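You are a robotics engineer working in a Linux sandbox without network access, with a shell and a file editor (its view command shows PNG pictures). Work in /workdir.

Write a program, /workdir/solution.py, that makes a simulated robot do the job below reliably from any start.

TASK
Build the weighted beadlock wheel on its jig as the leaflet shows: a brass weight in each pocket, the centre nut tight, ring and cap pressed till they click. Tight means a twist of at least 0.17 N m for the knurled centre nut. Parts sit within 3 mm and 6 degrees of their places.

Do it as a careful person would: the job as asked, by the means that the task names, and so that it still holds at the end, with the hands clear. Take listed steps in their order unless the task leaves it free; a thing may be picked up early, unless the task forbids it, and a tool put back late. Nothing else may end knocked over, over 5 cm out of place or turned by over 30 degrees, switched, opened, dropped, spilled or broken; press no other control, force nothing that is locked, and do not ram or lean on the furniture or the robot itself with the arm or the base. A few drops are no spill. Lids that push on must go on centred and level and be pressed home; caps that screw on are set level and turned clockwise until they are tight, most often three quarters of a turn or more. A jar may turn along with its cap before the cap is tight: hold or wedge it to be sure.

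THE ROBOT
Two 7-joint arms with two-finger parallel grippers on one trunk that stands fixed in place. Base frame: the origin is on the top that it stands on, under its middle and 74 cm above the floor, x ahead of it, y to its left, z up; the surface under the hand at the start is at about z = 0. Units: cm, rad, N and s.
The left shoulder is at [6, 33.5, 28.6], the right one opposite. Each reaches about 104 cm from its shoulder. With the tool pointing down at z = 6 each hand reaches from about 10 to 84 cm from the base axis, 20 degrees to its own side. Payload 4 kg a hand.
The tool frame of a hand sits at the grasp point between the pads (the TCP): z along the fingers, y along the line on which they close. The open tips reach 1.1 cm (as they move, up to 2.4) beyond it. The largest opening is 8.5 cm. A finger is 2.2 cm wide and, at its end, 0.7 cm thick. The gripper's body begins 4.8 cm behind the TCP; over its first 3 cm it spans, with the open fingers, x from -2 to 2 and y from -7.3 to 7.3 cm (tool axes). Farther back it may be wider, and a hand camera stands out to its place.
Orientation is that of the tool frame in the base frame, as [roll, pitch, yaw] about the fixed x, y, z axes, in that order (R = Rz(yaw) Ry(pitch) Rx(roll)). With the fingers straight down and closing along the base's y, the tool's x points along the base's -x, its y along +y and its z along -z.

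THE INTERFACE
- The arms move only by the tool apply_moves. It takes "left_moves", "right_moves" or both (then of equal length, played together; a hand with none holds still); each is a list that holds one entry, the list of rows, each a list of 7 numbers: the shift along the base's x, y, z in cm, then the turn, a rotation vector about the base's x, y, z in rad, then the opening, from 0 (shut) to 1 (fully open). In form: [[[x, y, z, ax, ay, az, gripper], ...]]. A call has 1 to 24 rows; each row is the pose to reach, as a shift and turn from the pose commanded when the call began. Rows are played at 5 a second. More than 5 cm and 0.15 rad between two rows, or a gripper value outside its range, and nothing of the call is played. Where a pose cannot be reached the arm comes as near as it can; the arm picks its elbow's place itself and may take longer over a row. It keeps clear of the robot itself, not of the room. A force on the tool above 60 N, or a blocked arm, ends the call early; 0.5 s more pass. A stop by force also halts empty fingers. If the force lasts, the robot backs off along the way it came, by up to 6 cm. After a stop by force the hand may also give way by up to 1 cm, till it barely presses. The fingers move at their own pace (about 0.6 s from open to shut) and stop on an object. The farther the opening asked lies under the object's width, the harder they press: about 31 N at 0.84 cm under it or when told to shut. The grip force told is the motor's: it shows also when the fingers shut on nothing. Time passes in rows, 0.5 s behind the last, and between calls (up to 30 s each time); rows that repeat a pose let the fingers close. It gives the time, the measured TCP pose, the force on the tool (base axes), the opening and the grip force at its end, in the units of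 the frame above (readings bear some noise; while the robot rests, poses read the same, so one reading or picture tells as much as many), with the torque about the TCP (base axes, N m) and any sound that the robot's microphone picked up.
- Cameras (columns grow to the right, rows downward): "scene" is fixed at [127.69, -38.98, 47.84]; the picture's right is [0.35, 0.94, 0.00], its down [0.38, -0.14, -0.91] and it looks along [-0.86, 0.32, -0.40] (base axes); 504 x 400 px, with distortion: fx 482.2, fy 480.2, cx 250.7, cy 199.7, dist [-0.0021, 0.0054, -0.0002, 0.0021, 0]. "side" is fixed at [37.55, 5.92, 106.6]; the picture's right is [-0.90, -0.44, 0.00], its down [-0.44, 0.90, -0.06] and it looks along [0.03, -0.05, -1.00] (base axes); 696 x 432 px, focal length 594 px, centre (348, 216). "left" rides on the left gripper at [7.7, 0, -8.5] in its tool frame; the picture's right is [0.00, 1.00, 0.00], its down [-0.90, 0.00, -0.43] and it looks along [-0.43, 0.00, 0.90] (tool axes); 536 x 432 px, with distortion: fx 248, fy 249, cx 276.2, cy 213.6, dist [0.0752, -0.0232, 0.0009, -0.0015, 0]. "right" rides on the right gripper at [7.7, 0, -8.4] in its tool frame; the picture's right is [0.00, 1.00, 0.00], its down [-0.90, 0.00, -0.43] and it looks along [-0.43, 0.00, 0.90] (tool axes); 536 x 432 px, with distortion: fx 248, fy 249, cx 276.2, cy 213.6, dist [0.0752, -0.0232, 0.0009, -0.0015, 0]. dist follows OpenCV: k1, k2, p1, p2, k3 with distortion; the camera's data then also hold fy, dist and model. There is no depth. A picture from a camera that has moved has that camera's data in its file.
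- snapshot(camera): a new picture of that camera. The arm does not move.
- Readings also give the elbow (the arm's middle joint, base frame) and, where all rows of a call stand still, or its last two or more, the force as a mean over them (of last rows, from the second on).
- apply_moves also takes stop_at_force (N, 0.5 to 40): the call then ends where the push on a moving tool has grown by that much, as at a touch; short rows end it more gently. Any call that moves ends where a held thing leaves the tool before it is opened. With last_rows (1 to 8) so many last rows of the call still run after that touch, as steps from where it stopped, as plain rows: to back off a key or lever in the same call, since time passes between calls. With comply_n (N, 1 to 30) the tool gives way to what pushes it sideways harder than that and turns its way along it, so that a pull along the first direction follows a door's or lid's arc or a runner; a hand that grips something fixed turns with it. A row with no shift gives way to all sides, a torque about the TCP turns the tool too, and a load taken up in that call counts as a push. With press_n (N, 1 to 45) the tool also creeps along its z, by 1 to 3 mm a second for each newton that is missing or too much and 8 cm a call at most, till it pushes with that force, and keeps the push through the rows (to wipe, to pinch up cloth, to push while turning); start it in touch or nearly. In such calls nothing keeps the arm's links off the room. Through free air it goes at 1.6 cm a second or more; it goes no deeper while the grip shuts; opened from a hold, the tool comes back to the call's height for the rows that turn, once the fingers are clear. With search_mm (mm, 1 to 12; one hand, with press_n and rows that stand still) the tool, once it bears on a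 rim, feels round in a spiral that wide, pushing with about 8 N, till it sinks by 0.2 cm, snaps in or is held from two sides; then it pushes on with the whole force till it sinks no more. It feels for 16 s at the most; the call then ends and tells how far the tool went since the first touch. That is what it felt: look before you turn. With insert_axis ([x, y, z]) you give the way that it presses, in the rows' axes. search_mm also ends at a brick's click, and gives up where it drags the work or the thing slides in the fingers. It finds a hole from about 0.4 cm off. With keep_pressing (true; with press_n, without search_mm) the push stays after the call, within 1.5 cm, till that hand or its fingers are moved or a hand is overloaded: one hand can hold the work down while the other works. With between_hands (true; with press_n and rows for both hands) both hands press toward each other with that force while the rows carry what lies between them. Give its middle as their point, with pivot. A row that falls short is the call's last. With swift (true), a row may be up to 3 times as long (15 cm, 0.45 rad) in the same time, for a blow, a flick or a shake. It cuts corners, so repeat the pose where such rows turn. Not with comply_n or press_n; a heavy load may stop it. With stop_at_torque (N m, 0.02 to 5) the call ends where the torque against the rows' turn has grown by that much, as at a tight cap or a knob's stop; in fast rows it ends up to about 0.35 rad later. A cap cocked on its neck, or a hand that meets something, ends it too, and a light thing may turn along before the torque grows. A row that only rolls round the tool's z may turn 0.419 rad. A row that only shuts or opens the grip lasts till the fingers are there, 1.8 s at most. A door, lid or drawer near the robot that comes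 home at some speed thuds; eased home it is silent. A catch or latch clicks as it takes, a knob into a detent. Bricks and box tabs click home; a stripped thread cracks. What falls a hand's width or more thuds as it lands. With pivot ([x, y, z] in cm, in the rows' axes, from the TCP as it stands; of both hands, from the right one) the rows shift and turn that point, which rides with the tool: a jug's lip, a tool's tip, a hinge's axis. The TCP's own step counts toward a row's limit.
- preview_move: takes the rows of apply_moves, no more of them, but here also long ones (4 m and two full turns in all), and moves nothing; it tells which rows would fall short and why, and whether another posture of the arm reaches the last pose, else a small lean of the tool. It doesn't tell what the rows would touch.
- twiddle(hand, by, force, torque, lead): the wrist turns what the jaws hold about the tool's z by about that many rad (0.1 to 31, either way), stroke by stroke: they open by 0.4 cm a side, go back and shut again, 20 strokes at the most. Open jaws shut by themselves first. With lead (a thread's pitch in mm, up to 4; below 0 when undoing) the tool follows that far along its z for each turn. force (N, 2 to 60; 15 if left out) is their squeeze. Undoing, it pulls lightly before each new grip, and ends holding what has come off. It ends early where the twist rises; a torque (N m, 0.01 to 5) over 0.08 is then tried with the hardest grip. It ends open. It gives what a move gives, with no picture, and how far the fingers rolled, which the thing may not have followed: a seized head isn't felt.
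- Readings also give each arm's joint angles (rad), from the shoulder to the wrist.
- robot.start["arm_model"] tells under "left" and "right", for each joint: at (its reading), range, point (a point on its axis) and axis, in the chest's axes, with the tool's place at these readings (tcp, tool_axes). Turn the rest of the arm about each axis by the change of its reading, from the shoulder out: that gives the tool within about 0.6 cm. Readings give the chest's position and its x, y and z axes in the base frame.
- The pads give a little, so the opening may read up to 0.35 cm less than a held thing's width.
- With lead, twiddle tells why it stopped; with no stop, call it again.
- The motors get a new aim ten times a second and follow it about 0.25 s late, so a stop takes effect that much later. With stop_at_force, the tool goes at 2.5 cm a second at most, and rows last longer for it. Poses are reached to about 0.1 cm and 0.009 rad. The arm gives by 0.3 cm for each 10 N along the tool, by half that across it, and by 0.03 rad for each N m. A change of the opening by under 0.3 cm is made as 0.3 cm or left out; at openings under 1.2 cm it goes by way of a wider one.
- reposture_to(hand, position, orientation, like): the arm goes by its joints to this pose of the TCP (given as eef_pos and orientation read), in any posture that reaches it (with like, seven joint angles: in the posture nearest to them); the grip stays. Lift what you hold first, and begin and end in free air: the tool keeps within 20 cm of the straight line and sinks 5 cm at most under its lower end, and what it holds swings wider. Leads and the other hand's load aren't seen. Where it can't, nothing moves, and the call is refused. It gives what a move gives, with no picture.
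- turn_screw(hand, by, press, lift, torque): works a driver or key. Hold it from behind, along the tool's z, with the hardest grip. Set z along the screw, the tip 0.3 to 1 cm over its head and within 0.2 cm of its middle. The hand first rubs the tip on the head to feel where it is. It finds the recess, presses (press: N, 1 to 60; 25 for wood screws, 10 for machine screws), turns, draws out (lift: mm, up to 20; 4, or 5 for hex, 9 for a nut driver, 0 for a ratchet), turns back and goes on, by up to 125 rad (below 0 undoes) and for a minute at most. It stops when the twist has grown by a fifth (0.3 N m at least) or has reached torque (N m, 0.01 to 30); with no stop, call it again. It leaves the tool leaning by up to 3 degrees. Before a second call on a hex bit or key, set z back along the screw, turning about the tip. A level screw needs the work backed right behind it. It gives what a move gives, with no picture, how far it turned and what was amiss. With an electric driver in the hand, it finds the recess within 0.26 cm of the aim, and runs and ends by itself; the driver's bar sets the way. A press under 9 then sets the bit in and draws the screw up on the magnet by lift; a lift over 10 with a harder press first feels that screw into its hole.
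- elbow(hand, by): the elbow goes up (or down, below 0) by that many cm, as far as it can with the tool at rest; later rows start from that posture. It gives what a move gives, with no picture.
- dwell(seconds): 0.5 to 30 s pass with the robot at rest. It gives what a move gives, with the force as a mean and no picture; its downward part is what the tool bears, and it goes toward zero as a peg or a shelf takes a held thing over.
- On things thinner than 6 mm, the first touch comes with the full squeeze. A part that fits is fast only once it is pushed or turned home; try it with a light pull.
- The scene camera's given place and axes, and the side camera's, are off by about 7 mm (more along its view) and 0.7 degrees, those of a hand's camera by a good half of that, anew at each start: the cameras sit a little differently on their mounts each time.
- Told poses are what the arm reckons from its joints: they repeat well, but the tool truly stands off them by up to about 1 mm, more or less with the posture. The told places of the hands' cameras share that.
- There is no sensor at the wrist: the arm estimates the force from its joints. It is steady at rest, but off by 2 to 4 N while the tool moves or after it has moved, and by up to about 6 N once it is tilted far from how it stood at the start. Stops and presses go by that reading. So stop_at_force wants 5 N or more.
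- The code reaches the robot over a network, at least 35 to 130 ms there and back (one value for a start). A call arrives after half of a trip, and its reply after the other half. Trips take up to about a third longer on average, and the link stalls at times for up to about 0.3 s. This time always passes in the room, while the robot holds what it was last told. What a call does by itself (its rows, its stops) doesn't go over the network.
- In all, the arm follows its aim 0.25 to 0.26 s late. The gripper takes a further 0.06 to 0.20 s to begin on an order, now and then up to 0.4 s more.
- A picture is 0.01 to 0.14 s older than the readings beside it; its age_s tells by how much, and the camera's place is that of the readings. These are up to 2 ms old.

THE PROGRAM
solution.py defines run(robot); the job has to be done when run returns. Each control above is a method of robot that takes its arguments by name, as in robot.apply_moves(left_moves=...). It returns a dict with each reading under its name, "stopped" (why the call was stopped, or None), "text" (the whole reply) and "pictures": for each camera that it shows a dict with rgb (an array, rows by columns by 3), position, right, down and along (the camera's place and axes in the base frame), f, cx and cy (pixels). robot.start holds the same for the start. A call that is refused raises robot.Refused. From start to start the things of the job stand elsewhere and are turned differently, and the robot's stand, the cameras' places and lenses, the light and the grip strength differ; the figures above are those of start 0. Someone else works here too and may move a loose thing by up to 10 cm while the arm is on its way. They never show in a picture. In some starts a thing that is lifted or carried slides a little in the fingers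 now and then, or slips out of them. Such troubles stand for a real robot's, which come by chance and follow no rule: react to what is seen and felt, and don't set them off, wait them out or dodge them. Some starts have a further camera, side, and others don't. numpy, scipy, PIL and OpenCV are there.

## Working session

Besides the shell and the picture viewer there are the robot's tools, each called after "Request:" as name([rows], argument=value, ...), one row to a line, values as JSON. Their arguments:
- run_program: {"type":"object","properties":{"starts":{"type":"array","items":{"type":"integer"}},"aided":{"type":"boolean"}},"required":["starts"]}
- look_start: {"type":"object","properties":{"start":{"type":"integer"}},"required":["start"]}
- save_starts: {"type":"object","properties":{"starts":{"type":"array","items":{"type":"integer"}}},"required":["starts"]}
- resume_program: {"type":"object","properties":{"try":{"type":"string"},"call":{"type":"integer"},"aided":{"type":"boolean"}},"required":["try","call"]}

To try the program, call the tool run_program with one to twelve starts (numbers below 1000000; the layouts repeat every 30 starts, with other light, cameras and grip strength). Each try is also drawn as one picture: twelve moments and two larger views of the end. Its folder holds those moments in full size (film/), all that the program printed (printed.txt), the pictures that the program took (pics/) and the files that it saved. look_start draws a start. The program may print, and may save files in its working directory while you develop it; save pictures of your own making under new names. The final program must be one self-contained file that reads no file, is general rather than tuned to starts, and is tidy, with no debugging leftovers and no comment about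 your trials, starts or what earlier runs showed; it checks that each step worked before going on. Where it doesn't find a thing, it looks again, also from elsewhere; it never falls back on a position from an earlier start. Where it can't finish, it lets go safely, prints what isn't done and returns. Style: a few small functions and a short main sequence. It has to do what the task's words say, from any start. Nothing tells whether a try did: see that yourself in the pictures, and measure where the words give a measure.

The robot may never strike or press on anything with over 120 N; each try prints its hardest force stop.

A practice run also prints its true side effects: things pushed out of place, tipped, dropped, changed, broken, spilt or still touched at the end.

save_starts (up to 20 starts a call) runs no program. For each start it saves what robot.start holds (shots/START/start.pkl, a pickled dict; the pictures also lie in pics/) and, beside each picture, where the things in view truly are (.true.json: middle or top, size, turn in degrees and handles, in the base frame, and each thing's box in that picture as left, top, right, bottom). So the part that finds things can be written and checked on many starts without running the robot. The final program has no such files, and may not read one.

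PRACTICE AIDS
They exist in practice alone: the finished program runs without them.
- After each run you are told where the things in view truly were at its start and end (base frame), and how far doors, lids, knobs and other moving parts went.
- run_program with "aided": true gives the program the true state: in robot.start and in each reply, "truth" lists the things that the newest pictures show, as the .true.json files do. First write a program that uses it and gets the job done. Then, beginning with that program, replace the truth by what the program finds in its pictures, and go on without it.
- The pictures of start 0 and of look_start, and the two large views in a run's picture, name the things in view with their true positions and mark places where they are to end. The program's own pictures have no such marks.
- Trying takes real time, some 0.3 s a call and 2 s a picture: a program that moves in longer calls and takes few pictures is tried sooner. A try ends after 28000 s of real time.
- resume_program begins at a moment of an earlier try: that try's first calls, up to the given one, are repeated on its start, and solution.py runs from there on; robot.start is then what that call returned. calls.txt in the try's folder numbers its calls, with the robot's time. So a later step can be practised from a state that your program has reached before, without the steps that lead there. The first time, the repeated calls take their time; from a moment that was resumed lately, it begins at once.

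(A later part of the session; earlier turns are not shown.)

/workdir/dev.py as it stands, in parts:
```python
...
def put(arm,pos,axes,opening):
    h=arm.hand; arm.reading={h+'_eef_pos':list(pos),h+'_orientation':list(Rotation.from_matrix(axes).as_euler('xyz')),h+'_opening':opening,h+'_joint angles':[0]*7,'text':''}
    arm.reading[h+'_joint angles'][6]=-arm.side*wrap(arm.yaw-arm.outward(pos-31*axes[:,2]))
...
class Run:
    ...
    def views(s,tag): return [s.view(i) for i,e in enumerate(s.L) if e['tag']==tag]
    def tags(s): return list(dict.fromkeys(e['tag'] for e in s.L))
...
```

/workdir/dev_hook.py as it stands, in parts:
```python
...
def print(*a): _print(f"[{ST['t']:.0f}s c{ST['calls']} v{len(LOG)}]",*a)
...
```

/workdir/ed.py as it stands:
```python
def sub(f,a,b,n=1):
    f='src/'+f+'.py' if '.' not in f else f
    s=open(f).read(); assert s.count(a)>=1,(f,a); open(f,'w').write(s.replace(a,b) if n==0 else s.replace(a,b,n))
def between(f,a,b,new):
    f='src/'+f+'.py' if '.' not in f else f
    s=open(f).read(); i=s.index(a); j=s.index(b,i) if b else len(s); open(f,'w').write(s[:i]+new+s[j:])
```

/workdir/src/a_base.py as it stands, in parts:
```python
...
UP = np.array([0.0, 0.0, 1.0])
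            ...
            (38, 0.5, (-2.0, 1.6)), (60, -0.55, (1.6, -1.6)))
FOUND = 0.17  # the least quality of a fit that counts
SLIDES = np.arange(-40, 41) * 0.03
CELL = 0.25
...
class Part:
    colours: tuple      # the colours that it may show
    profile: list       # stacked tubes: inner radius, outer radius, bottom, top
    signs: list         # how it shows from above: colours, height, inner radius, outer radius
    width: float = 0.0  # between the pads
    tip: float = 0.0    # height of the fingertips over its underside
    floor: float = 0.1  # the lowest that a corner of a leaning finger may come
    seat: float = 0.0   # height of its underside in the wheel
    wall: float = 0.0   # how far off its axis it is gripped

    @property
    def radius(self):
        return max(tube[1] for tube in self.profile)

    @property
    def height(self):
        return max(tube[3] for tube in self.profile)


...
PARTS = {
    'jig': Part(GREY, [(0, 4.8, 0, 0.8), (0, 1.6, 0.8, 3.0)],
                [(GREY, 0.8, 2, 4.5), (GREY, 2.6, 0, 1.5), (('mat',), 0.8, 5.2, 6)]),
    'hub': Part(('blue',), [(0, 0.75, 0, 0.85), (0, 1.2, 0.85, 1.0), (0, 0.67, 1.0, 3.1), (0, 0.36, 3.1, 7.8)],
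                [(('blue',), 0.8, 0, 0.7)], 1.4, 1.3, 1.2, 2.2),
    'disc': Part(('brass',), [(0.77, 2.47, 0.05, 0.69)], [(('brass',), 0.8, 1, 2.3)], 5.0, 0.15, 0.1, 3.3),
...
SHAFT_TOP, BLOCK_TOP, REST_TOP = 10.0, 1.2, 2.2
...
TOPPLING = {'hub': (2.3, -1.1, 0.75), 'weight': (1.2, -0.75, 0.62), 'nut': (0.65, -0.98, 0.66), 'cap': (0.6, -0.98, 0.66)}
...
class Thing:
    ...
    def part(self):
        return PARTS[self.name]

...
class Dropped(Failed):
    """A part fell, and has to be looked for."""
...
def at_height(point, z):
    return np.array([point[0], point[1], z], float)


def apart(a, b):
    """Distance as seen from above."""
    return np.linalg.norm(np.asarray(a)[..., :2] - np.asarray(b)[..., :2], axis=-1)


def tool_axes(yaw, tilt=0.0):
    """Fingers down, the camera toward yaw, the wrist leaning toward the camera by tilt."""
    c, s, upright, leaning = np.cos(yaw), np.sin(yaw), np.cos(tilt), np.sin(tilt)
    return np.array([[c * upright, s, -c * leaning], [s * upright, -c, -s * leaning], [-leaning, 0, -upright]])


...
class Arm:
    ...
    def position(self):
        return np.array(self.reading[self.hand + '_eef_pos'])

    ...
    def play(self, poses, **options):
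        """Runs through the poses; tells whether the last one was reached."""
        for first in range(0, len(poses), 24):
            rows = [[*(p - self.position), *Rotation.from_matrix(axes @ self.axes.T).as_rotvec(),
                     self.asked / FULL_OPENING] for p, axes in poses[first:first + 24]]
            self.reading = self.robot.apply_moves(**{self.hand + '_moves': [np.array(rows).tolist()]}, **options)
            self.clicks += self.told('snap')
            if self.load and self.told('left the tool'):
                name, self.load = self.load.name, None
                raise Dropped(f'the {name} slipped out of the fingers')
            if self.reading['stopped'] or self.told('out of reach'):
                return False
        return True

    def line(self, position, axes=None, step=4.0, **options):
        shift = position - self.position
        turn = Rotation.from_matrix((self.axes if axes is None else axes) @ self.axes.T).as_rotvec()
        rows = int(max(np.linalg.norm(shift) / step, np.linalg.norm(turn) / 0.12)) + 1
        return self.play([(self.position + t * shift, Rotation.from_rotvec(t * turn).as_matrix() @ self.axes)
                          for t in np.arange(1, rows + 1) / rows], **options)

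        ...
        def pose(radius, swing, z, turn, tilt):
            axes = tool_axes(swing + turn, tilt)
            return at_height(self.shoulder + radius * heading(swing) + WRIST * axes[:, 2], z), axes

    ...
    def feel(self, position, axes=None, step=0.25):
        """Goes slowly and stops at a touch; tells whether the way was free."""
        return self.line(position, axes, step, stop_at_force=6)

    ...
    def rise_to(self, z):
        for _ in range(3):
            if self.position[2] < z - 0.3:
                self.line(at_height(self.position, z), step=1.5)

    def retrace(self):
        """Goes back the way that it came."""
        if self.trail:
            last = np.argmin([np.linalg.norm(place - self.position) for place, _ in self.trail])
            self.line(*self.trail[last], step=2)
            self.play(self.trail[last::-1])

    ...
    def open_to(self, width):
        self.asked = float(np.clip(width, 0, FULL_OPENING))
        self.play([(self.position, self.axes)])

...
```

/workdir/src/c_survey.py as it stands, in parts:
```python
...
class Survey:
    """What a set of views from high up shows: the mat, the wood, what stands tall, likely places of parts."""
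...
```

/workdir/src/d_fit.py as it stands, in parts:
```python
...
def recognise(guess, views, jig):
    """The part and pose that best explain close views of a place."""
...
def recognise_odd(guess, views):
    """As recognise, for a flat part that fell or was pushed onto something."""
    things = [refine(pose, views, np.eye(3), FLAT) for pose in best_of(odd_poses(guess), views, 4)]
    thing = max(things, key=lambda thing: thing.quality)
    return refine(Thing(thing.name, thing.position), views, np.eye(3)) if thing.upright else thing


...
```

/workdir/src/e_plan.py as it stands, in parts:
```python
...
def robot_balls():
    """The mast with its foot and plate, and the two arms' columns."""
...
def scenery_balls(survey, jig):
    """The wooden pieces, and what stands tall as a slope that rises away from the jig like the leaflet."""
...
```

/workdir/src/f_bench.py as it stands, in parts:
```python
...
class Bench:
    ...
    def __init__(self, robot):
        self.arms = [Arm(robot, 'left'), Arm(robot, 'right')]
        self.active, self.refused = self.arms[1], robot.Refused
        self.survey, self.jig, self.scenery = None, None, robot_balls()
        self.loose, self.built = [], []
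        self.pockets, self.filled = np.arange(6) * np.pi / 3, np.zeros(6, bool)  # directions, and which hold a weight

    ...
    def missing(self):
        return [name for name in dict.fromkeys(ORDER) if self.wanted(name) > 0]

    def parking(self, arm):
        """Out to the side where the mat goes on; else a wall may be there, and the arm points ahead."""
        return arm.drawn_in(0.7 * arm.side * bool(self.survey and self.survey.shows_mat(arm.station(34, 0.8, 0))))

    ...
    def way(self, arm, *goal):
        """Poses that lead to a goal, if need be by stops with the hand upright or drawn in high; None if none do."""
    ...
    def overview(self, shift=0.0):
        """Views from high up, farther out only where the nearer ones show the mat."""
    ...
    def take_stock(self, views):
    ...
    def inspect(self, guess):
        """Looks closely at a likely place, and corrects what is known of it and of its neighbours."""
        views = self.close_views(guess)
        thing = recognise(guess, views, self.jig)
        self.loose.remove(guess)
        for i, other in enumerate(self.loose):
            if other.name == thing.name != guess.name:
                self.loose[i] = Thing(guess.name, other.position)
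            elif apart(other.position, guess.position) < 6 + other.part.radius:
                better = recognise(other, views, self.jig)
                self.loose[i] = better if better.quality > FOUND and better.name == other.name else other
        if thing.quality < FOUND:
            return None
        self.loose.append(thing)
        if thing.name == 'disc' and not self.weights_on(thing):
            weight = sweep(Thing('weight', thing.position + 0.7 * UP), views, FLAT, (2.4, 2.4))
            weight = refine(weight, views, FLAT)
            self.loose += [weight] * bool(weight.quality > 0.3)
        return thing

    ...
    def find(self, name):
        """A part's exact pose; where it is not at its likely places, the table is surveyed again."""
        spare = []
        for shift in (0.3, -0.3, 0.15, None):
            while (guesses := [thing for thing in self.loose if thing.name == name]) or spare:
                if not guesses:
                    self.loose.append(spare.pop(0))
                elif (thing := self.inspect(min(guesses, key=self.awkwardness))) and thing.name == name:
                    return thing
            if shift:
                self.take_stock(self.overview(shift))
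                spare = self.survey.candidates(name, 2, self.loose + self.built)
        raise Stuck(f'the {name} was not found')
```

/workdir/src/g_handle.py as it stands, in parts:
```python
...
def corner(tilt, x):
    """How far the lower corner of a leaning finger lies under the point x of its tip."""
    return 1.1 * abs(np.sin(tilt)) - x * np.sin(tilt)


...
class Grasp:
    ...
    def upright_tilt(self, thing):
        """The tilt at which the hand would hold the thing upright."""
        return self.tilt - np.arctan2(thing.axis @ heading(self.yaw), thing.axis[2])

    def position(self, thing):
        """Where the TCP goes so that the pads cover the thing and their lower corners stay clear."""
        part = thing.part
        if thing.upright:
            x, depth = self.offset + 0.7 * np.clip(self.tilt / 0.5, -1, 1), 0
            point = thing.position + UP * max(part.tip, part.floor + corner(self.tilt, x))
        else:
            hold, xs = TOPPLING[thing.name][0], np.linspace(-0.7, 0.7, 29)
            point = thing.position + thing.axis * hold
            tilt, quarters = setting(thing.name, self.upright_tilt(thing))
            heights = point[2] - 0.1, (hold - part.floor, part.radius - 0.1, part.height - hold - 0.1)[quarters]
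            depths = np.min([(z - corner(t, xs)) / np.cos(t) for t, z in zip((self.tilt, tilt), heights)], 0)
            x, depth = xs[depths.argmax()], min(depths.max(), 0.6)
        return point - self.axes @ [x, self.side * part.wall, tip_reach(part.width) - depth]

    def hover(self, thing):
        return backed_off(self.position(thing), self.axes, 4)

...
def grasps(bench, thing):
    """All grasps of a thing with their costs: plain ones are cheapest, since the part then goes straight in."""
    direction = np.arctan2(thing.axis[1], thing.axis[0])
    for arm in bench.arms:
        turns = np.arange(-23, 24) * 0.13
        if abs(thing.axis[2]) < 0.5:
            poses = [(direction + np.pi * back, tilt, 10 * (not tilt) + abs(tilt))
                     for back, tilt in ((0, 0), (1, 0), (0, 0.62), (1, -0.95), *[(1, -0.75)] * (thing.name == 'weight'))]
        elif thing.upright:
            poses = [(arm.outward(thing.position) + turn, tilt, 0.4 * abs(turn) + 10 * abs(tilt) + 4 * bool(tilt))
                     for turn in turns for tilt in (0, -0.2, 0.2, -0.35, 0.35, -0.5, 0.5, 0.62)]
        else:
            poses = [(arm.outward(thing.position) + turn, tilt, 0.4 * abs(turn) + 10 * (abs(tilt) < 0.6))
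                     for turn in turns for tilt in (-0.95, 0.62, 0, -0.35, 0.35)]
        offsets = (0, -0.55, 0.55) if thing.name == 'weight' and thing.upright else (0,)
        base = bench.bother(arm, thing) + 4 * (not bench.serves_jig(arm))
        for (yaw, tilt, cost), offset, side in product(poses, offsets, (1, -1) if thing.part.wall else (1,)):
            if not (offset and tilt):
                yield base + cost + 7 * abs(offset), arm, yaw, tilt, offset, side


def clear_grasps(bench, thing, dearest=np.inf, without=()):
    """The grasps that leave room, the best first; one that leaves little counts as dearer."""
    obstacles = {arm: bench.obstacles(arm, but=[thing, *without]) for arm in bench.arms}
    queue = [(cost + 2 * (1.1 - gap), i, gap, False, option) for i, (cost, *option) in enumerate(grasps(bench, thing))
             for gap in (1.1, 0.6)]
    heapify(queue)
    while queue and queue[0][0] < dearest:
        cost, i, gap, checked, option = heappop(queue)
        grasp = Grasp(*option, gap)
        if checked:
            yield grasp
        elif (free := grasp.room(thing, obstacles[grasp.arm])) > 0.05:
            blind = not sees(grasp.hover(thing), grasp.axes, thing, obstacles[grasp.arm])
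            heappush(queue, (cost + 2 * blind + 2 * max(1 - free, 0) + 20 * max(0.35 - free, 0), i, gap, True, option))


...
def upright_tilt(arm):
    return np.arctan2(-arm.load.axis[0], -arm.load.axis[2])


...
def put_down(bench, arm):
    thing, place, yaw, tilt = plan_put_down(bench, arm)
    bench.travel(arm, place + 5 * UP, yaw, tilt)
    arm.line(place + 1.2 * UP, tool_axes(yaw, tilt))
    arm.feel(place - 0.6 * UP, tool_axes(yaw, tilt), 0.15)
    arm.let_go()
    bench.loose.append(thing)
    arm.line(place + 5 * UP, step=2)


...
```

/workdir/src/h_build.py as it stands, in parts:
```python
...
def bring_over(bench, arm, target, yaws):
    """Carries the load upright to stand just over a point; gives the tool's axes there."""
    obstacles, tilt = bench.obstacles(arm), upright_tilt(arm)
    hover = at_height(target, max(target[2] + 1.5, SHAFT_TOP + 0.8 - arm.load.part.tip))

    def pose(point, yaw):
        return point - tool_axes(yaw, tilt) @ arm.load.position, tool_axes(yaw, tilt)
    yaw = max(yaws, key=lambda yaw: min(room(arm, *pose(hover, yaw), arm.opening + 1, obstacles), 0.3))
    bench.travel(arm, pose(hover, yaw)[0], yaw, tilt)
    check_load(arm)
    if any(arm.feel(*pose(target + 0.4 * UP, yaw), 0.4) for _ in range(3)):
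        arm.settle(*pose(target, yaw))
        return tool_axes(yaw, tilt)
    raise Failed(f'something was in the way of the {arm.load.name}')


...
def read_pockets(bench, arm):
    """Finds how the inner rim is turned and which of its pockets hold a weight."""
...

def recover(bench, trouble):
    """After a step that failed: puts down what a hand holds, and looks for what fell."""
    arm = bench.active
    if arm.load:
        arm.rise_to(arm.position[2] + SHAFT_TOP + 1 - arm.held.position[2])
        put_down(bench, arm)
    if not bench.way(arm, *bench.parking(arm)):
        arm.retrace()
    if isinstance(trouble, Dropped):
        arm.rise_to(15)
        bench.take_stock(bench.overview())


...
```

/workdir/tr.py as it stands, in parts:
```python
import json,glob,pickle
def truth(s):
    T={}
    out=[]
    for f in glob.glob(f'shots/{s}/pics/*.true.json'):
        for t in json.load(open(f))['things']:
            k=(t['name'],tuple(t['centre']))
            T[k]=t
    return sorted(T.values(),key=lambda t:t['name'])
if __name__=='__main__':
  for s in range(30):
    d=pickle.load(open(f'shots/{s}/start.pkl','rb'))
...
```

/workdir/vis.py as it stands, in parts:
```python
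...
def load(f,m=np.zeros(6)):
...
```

```bash
cd /workdir && grep -n "== hub" -A45 runs/029_start152/log.txt | cut -c1-240 | head -70; cat dev.py
```

```text
6:[158s c77 v32] == hub
7-[179s c83 v34]   inspect hub[43. 19.] -> hub[43.23 19.21  0.  ] q0.27 err[-0.07  0.01  0.  ]
8-[188s c92 v36]   sight -0.09 q0.21 err[-0.07  0.1  -0.  ] o1.4
9-[189s c93 v36]   picked left rel-0.4 tilt0 off0 gap1.1 o1.4 load hub[-0.05  0.    3.71] ax[ 0.  0. -1.] q0.00
10-[192s c95 v37]   sight -0.21 q0.12 err[-0.    0.05 -0.04] o1.4
11-[196s c96 v37]     ~  l  [25.46, 5.02, 7.84] F [0.6, 0.6, 0.9] ['row 14: F'] 
12-[202s c104 v37]     ~  l  [25.56, 4.95, 7.56] F [-0.2, 1.4, 3.1] ['row 2: the force on the tool passed its limit at 61 N (the readings are from after the stop)'] 
13-[210s c105 v37]     ~  l {'press_n': 10, 'stop_at_torque': 0.3} [25.65, 5.07, 7.59] F [1.3, 3.9, 9.9] [] 
14-[213s c109 v37]     ~  l  [25.67, 5.09, 7.6] F [-0.4, 1.5, 1.8] ['row 3: F'] 
15-[221s c110 v37]     ~  l {'press_n': 10, 'stop_at_torque': 0.3} [25.61, 4.93, 7.58] F [0.3, 1.6, 9.7] [] 
16-[224s c114 v37]     ~  l  [25.59, 4.92, 7.6] F [0.4, 2.0, 0.3] ['row 4: F'] 
17-[232s c115 v37]     ~  l {'press_n': 10, 'stop_at_torque': 0.3} [25.51, 5.07, 7.58] F [2.2, 2.2, 10.2] [] 
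18-[236s c119 v37]     ~  l  [25.53, 5.1, 7.6] F [0.8, 0.1, 0.4] ['row 4: F'] 
19-[238s c120 v37]     ~  l {'press_n': 10, 'stop_at_torque': 0.3} [25.54, 5.05, 7.57] F [-0.6, 1.6, 0.9] ['row 4: the torque grew by the amount asked'] 
20-[242s c124 v37]     ~  l  [25.51, 5.1, 7.58] F [0.5, -0.8, 1.0] ['row 5: F'] 
21-[250s c125 v37]     ~  l {'press_n': 10, 'stop_at_torque': 0.3} [25.5, 5.17, 7.58] F [2.0, -3.5, 8.3] [] 
22-[254s c129 v37]     ~  l  [25.5, 5.1, 7.6] F [2.8, -1.3, 1.5] ['row 3: F'] 
23-[261s c130 v37]     ~  l {'press_n': 10, 'stop_at_torque': 0.3} [25.33, 5.02, 7.58] F [0.7, 2.4, 10.3] [] 
24-[265s c134 v37]     ~  l  [25.4, 5.02, 7.6] F [-2.3, -2.1, 1.0] ['row 4: F'] 
25-[270s c135 v37]     ~  l {'press_n': 10, 'stop_at_torque': 0.3} [25.59, 5.16, 7.63] F [-0.3, -0.6, 1.5] ['row 17: the torque grew by the amount asked'] 
26-[274s c139 v37]     ~  l  [25.5, 5.08, 7.57] F [2.1, 2.5, 1.3] ['row 3: F'] 
27-[282s c140 v37]     ~  l {'press_n': 10, 'stop_at_torque': 0.3} [25.24, 5.07, 7.59] F [2.7, 4.2, 8.0] [] 
28-[282s c140 v37] Trying again, as the hub did not go into its socket.
29-[288s c144 v37]     ~  l  [35.96, 2.1, 5.4] F [0.5, 1.5, 1.1] ['row 1: the force on the tool passed its limit at 60 N (the readings are from after the stop)'] 
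30-[289s c145 v37]     ~  l  [35.95, 2.11, 5.4] F [0.3, 1.5, 1.0] ['row 3: F'] 
31-[291s c147 v37]   put down hub[36.  2.  0.] q0.00
32:[291s c147 v37] == hub
33-[299s c151 v39]   inspect hub[36.  2.] -> hub[36.09  1.97  0.  ] q0.28 err[-0.01  0.07  0.  ]
34-[309s c160 v41]   sight -0.09 q0.18 err[-0.07  0.14  0.  ] o1.35
35-[311s c161 v41]   picked left rel0.0 tilt0 off0 gap1.1 o1.35 load hub[-0.02  0.    3.67] ax[ 0.01  0.01 -1.  ] q0.00
36-[312s c163 v42]   sight -0.12 q0.18 err[-0.09  0.12 -0.03] o1.35
37-[321s c168 v42]     ~  l  [25.45, 5.12, 6.51] F [-0.1, 1.3, 1.7] ['row 10: F'] 
38-[326s c169 v42]     ~  l {'press_n': 10, 'stop_at_torque': 0.3} [25.49, 5.04, 5.81] F [-1.2, 3.3, 10.8] [] 
39-[329s c170 v42]     ~  l {'press_n': 10} [25.5, 5.05, 5.8] F [-1.5, 2.9, 9.3] [] 
40-[333s c173 v42] == disc
41-[339s c177 v44]   inspect disc[15.25 -3.25] -> disc[15.19 -3.4   0.  ] q0.48 err[-0.11  0.1  -0.06]
42-[349s c185 v46]   sight -0.06 q0.69 err[ 0.    0.09 -0.05] o5.0
43-[350s c186 v46]   picked left rel0.1 tilt0 off0 gap1.1 o5.0 load disc[-0.02  0.    2.28] ax[ 0. -0. -1.] q0.00
44-[353s c188 v47]   sight -0.03 q0.56 err[-0.08  0.15 -0.02] o5.0
45-[365s c194 v47]   lower [-0.   -0.   -0.01]
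46-[368s c196 v47] == inner rim
47-[378s c201 v49]   inspect inner rim[ 15.5  -20.75] -> outer rim[ 15.55 -20.63   0.  ] q0.47 err[-0.05  0.07  0.01]
48-[388s c205 v51]   inspect inner rim[14. 24.] -> inner rim[14.06 23.94  0.  ] q0.41 err[-0.14  0.04 -0.02]
49-[414s c217 v53]   sight 0.00 q0.48 err[ 0.02 -0.   -0.02] o4.65
50-[415s c218 v53]   picked right rel-0.1 tilt-0.2 off0 gap1.1 o4.65 load inner rim[-0.44  0.    2.83] ax[ 0.2   0.01 -0.98] q0.00
51-[421s c221 v53]     ~  r  [34.01, 23.94, 2.87] F [-3.8, -0.2, 2.3] ['row 11: F'] 
52-[424s c223 v53]   put down inner rim[34. 24.  0.] q0.00
53-[444s c229 v55]   inspect inner rim[34. 24.] -> inner rim[33.98 24.11  0.  ] q0.55 err[-0.12  0.01 -0.02]
54-[453s c238 v57]   sight -0.12 q0.51 err[-0.11  0.02 -0.02] o4.72
55-[455s c239 v57]   picked left rel0.0 tilt0 off0 gap1.1 o4.72 load inner rim[-0.03  0.    2.91] ax[ 0.  0. -1.] q0.00
56-[457s c241 v58]   sight -0.09 q0.56 err[-0.08  0.07  0.03] o4.72
57-[469s c247 v58]   lower [-0.02 -0.01  0.  ]
58-[473s c251 v59]   pockets phase -6.0 filled [0 0 0 0 0 0] true [54.0]
59-[473s c251 v59] == weight
60-[482s c255 v61]   inspect weight[27.75 40.5 ] -> weight[27.95 40.54  0.  ] q0.49 err[-0.05 -0.06  0.  ]
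61-[490s c263 v63]   sight 0.00 q0.38 err[-0.16 -0.08  0.  ] T1 o1.07
62-[491s c264 v63]   picked left rel0.0 tilt0.2 off0 gap1.1 o1.07 load weight[0.51 0.   3.79] ax[-0.2   0.01 -0.98] q0.00
63-[495s c266 v63]     ~  l  [32.24, 25.96, 4.97] F [-0.4, 0.5, 0.2] ['row 1: the held thing left the tool'] 
64-[495s c266 v63] Trying again, as the weight slipped out of the fingers.
65-[574s c303 v79] stock tyre[44. 34.]0.88 ring[ 37. -16.]0.87 cap[ 26. -32.]0.90 plate[36.  8.]0.94 outer rim[ 16. -21.]0.80 nut[30.  1.]0.67 weight[16.  4.]0.90 weight[17. 10.]0.89 weight[ 28. -10.]0.83 weight[33. 27.]0.83 weight[41.  8.]
66-[574s c303 v79] == weight
67-[586s c307 v81]   inspect weight[27.5  -9.75] -> weight[27.52 -9.73  0.  ] q0.58 err[-0.08 -0.03  0.  ]
68-[596s c316 v83]   sight 0.00 q0.30 err[-0.05 -0.04  0.  ] T1 o1.07
69-[597s c317 v83]   picked right rel0.0 tilt0 off0 gap1.1 o1.07 load weight[0.02 0.   3.84] ax[-0.  0. -1.] q0.00
70-[600s c319 v84]   sight 0.03 q0.41 err[-0.07  0.   -0.05] T1 o1.07
71-[606s c324 v84]   lower [-0.05  0.05 -0.08]
72-[610s c328 v85]   pockets phase -6.0 filled [1 0 0 0 0 0] true [54.0]
73-[610s c328 v85] == weight
74-[616s c332 v87]   inspect weight[16.   4.5] -> weight[16.12  4.46  0.  ] q0.50 err[-0.08 -0.04  0.  ]
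75-[626s c341 v89]   sight -0.03 q0.38 err[ 0.02 -0.02  0.  ] o1.07
import pickle,glob,sys,time,types,numpy as np,cv2
from tr import truth
np.set_printoptions(precision=2,suppress=True,linewidth=200)
for f in sorted(glob.glob('src/*.py')): exec(compile(open(f).read(),f,'exec'))
NM={'hex hub':'hub','brass disc':'disc','inner rim':'inner rim','trail tyre':'tyre','retaining plate':'plate','spoked outer rim':'outer rim','brass weight':'weight','beadlock ring':'ring','knurled centre nut':'nut','hub cap':'cap','leaflet':'leaflet','weight block':'block','ring rest':'rest'}
def put(arm,pos,axes,opening):
    h=arm.hand; arm.reading={h+'_eef_pos':list(pos),h+'_orientation':list(Rotation.from_matrix(axes).as_euler('xyz')),h+'_opening':opening,h+'_joint angles':[0]*7,'text':''}
    arm.reading[h+'_joint angles'][6]=-arm.side*wrap(arm.yaw-arm.outward(pos-31*axes[:,2]))
def fake_bench():
    return Bench(types.SimpleNamespace(Refused=KeyError,start={'left_opening':4,'right_opening':4}))
class Run:
    def __init__(s,d):
        s.D=pickle.load(open(d+'/views.pkl','rb')); s.B=fake_bench(); s.A={a.hand:a for a in s.B.arms}; s.L=s.D['views']
        for h,a in s.A.items(): a.mount=s.D['mount'][h]; a.jig=s.D['jig'][h]
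        s.T=[(NM[t['name']],np.array(t['centre']),t) for t in truth(int(d.split('start')[-1])%30)]
    def view(s,i):
        e=s.L[i]; a=s.A[e['hand']]; put(a,*e['pose']); v=View(dict(e['pic'],rgb=cv2.imdecode(e['jpg'],1)),a); v.truth=e['truth']; v.tag=e['tag']; v.index=i; return v
    def views(s,tag): return [s.view(i) for i,e in enumerate(s.L) if e['tag']==tag]
    def tags(s): return list(dict.fromkeys(e['tag'] for e in s.L))
def draw(view,things,zoom=4,half=45,centre=None,raw=False):
    c=view.project(things[0].middle if centre is None else centre); M=np.array([[zoom,0,zoom*(half-c[0])],[0,zoom,zoom*(half-c[1])]],float)
    im=cv2.warpAffine(np.clip(255*(view.rgb/255.)**0.75,0,255).astype(np.uint8),M,(int(2*half*zoom),)*2,flags=cv2.INTER_CUBIC)[:,:,::-1].copy()
    for t in ([] if raw else things):
        for u in view.project(t.position+outline(t,view)[0]):
            p=((u-c+half)*zoom).round().astype(int)
            if (p>=0).all() and (p<im.shape[0]-1).all(): im[p[1]:p[1]+2,p[0]:p[0]+2]=(255,0,255)
    return im
def sheet(ims,n,f='pics/a.png'):
    ims=list(ims)+[ims[0]*0]*(-len(ims)%n); cv2.imwrite(f,np.vstack([np.hstack(ims[i:i+n]) for i in range(0,len(ims),n)]))
```

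```bash
cd /workdir && sed -n '94,106p;142,146p' runs/029_start152/calls.txt | cut -c1-330; sed -n '735,746p' runs/029_start126/calls.txt | cut -c1-260
```

```text
94 191.9 s apply_moves
95 191.9 s snapshot
96 195.7 s apply_moves
97 196.5 s apply_moves
98 197.2 s apply_moves
99 198.0 s apply_moves
100 198.8 s apply_moves
101 199.6 s apply_moves
102 200.4 s apply_moves
103 201.2 s apply_moves
104 202.2 s apply_moves
105 209.6 s apply_moves
106 210.3 s apply_moves
142 284.6 s apply_moves
143 286.7 s apply_moves
144 287.8 s apply_moves
145 289.1 s apply_moves
146 290.2 s apply_moves
735 1119.3 s snapshot
736 1121.0 s apply_moves
737 1121.1 s snapshot
738 1121.9 s apply_moves
739 1123.6 s apply_moves
740 1124.4 s apply_moves
741 1125.1 s apply_moves
742 1125.9 s apply_moves
743 1127.8 s apply_moves
744 1129.2 s apply_moves
745 1130.3 s apply_moves
746 1131.6 s apply_moves
```

```bash
cd /workdir && cp -r src src_029b && cat > e1.py <<'EOF'
from ed import *
sub('a_base',"FOUND = 0.17  # the least quality of a fit that counts\n","FOUND, SURE = 0.17, 0.3  # the least quality of a fit that counts, and of one that leaves no doubt\n")
sub('a_base',"""                name, self.load = self.load.name, None
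                raise Dropped(f'the {name} slipped out of the fingers')
""","""                lost, self.load = self.load, None
                self.open_to(lost.part.width + 0.6)
                raise Dropped(f'the {lost.name} slipped out of the fingers')
""")
sub('f_bench',"        self.loose, self.built = [], []\n","        self.loose, self.built, self.fallen = [], [], []\n")
sub('f_bench',"""        thing = recognise(guess, views, self.jig)
        self.loose.remove(guess)
""","""        thing = recognise(guess, views, self.jig)
        if thing.quality < SURE and guess.name not in TOPPLING and apart(guess.position, self.jig) > 1:
            odd = recognise_odd(guess, views)
            thing = odd if odd.quality > SURE else thing
        self.loose.remove(guess)
""")
sub('f_bench',"bool(weight.quality > 0.3)","bool(weight.quality > SURE)")
sub('f_bench',"        spare = []\n        for shift","        spare, self.fallen = self.fallen, []\n        for shift")
sub('g_handle',"""        if thing.upright:
            x, depth = self.offset + 0.7 * np.clip(self.tilt / 0.5, -1, 1), 0
            point = thing.position + UP * max(part.tip, part.floor + corner(self.tilt, x))
""","""        if thing.upright or thing.name not in TOPPLING:
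            tilt = self.upright_tilt(thing)
            x, depth = self.offset + 0.7 * np.clip(tilt / 0.5, -1, 1), 0
            point = thing.position + thing.axis * max(part.tip, part.floor + corner(tilt, x))
""")
sub('g_handle',"""        if abs(thing.axis[2]) < 0.5:
""","""        if thing.leaning:
            poses = [(direction + np.pi * back + turn, (-1) ** back * share * np.arccos(thing.axis[2]), 9 * abs(turn) - 5 * share)
                     for back in (0, 1) for turn in (0, -0.25, 0.25) for share in (1, 0.5, 0)]
        elif abs(thing.axis[2]) < 0.5:
""")
sub('g_handle',"if thing.upright or thing.name not in TOPPLING:","if thing.upright or thing.leaning:")
sub('a_base',"""    @property
    def reversed(self):""","""    @property
    def leaning(self):
        return self.name not in TOPPLING and not self.upright

    @property
    def reversed(self):""")
sub('g_handle',"""    obstacles = {arm: bench.obstacles(arm, but=[thing, *without]) for arm in bench.arms}
""","""    obstacles = {arm: bench.obstacles(arm, but=[thing, *without]) for arm in bench.arms}
    if thing.leaning:
        obstacles = {arm: points[points[:, 2] > REST_TOP] for arm, points in obstacles.items()}
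""")
sub('g_handle',"""    arm.line(place + 1.2 * UP, tool_axes(yaw, tilt))
    arm.feel(place - 0.6 * UP, tool_axes(yaw, tilt), 0.15)
""","""    for z, step in (1.2, 0.4), (-0.6, 0.15), (-0.6, 0.15):
        if arm.position[2] > place[2] + 0.15:
            arm.feel(place + z * UP, tool_axes(yaw, tilt), step)
""")
sub('h_build',"arm.feel(*pose(target + 0.4 * UP, yaw), 0.4)","arm.feel(*pose(target, yaw), 0.4)")
sub('h_build',"""    if not bench.way(arm, *bench.parking(arm)):
        arm.retrace()
    if isinstance(trouble, Dropped):
        arm.rise_to(15)
        bench.take_stock(bench.overview())
""","""    if isinstance(trouble, Dropped) and apart(arm.position, bench.jig) < 9:
        look_on_jig(bench, arm, bench.missing()[0])
    if not bench.way(arm, *bench.parking(arm)):
        arm.retrace()
    if isinstance(trouble, Dropped):
        arm.rise_to(15)
        bench.take_stock(bench.overview())
""")
sub('h_build','''def recover(bench, trouble):''','''def look_on_jig(bench, arm, name):
    """A part that fell by the jig may have landed in its place."""
    arm.rise_to(15)
    if name == 'weight':
        read_pockets(bench, arm)
    else:
        bench.fallen = [Thing(name, at_height(bench.jig, PARTS[name].seat))]


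def recover(bench, trouble):''')
EOF
python3 e1.py && cat > t_lean.py <<'EOF'
exec(open('dev.py').read())
R=Run('runs/029_start126'); B=R.B
M=dict(np.load('runs/029_start126/map.npz')); B.survey=Survey.__new__(Survey); Survey.wood=property(lambda s:M['wood']); B.survey.__dict__.update({k:M[k] for k in('mat','tall','table')})
B.jig=B.arms[0].jig; B.scenery=np.vstack([robot_balls(),scenery_balls(B.survey,B.jig)])
C=R.D['checks'][745]; mk=lambda L:[Thing(n,np.array(p),np.array(a),q) for n,p,a,q in L]
B.loose,B.built=mk(C['loose']),mk(C['built'])
for tag in R.tags():
    if tag.startswith('close ring'):
        g=Thing('ring',np.array([float(x) for x in tag.split()[-3:]])); V=R.views(tag); t0=time.time()
        t=recognise(g,V,B.jig); o=recognise_odd(g,V) if t.quality<SURE else None
        print(tag,t.position,round(t.quality,2),o and (o.position,o.axis,round(o.quality,2)),round(time.time()-t0,1))
        if o and o.quality>SURE: lean=o
print([ (x['centre'],x['tilt']) for x in V[0].truth if 'ring' in x['name']])
B.loose=[t for t in B.loose if t.name!='ring']+[lean]
for a in B.arms: p,y,t=B.parking(a); put(a,p,tool_axes(y),4); a.asked=4
for g in islice(clear_grasps(B,lean),8): print(g.arm.hand,round(g.yaw,2),round(g.tilt,2),g.gap,g.position(lean),round(g.upright_tilt(lean),2),bool(B.way(g.arm,g.hover(lean),g.yaw,g.tilt)))
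EOF
timeout 550 python3 -u t_lean.py
```

```text
close ring 162 27.50 -31.25 2.20 [ 27.66 -31.09   2.2 ] 0.54 None 0.1
close ring 165 27.66 -31.09 2.20 [ 25.6  -29.74   2.2 ] 0.1 (array([ 26.47, -30.05,   1.6 ]), array([-0.55,  0.15,  0.82]), np.float64(0.2)) 2.7
close ring 185 25.50 -30.00 2.20 [ 25.63 -31.09   0.  ] 0.14 (array([ 25.81, -30.27,   1.55]), array([-0.5 ,  0.22,  0.83]), np.float64(0.54)) 2.7
close ring 187 29.75 -31.00 2.20 [ 27.27 -29.95   2.2 ] 0.08 (array([ 28.5 , -30.62,   1.61]), array([-0.27,  0.52,  0.81]), np.float64(0.05)) 2.8
close ring 189 27.50 -34.25 2.20 [ 26.06 -31.82   0.  ] 0.06 (array([ 26.68, -33.01,   1.62]), array([-0.3 , -0.53,  0.79]), np.float64(0.05)) 2.7
close ring 207 25.50 -30.00 2.20 [ 25.61 -31.07   0.  ] 0.13 (array([ 25.81, -30.27,   1.62]), array([-0.51,  0.22,  0.83]), np.float64(0.5)) 2.7
close ring 209 29.75 -31.25 2.20 [ 27.3  -29.93   2.2 ] 0.08 (array([ 28.5 , -30.56,   1.64]), array([-0.27,  0.52,  0.81]), np.float64(0.06)) 2.8
close ring 211 27.25 -34.25 2.20 [ 25.82 -31.81   0.  ] 0.06 (array([ 27.06, -33.04,   1.64]), array([-0.19, -0.56,  0.81]), np.float64(0.05)) 2.8
close ring 231 25.50 -30.00 2.20 [ 25.61 -31.08   0.  ] 0.14 (array([ 25.81, -30.26,   1.62]), array([-0.5 ,  0.23,  0.83]), np.float64(0.53)) 2.9
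close ring 233 29.75 -31.25 2.20 [ 27.32 -29.96   2.2 ] 0.08 (array([ 28.51, -30.55,   1.67]), array([-0.27,  0.52,  0.81]), np.float64(0.06)) 2.8
close ring 235 29.00 -27.25 2.20 [ 29.12 -29.43   0.  ] 0.02 (array([ 29.8 , -28.16,   1.58]), array([ 0.42, -0.42,  0.8 ]), np.float64(0.04)) 2.5
[([25.6, -30.1, 1.7], 33), ([29.8, -27.1, 1.1], 0)]
left 2.47 0.58 1.1 [ 24.92 -29.58   3.35] 0.01 True
left 5.61 -0.58 1.1 [ 24.92 -29.58   3.35] -0.01 True
left 2.47 0.58 0.6 [ 24.92 -29.58   3.35] 0.01 True
left 5.61 -0.58 0.6 [ 24.92 -29.58   3.35] -0.01 True
left 2.47 0.29 1.1 [ 24.93 -29.62   3.62] -0.28 True
left 5.61 -0.29 1.1 [ 24.93 -29.62   3.62] 0.28 True
left 2.72 0.0 1.1 [ 25.01 -29.91   3.84] -0.58 True
left 5.86 0.0 1.1 [ 25.01 -29.91   3.84] 0.58 True
```

```bash
cd /workdir && ls maps | head -30 | tr '\n' ' '; (timeout 400 python3 -u sim.py 1 2>&1 | tail -8 | cut -c1-200); cat src/*.py dev_hook.py > solution.py; python3 -c "import ast;ast.parse(open('solution.py').read())"; nproc; free -g | head -2; df -h /workdir | tail -1
```

```text
0.jig 0.npz 1.jig 1.npz 10.jig 10.npz 12.jig 12.npz 13.jig 13.npz 14.jig 14.npz 15.jig 15.npz 2.npz 22.jig 22.npz 24.jig 24.npz 25.jig 25.npz 3.jig 3.npz 4.jig 4.npz 5.jig 5.npz 7.jig 7.npz 8.jig == 1 [ 30.53 -15.02] The wheel is built.
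   cap[ 19. -42.]r t0.35 o0 g1.1 | put cap[ 28. -26.] | 649s cpu 10
2
               total        used        free      shared  buff/cache   available
Mem:               3           0           3           0           0           3
/dev/vda        252G  4.6G   77G   6% /
```

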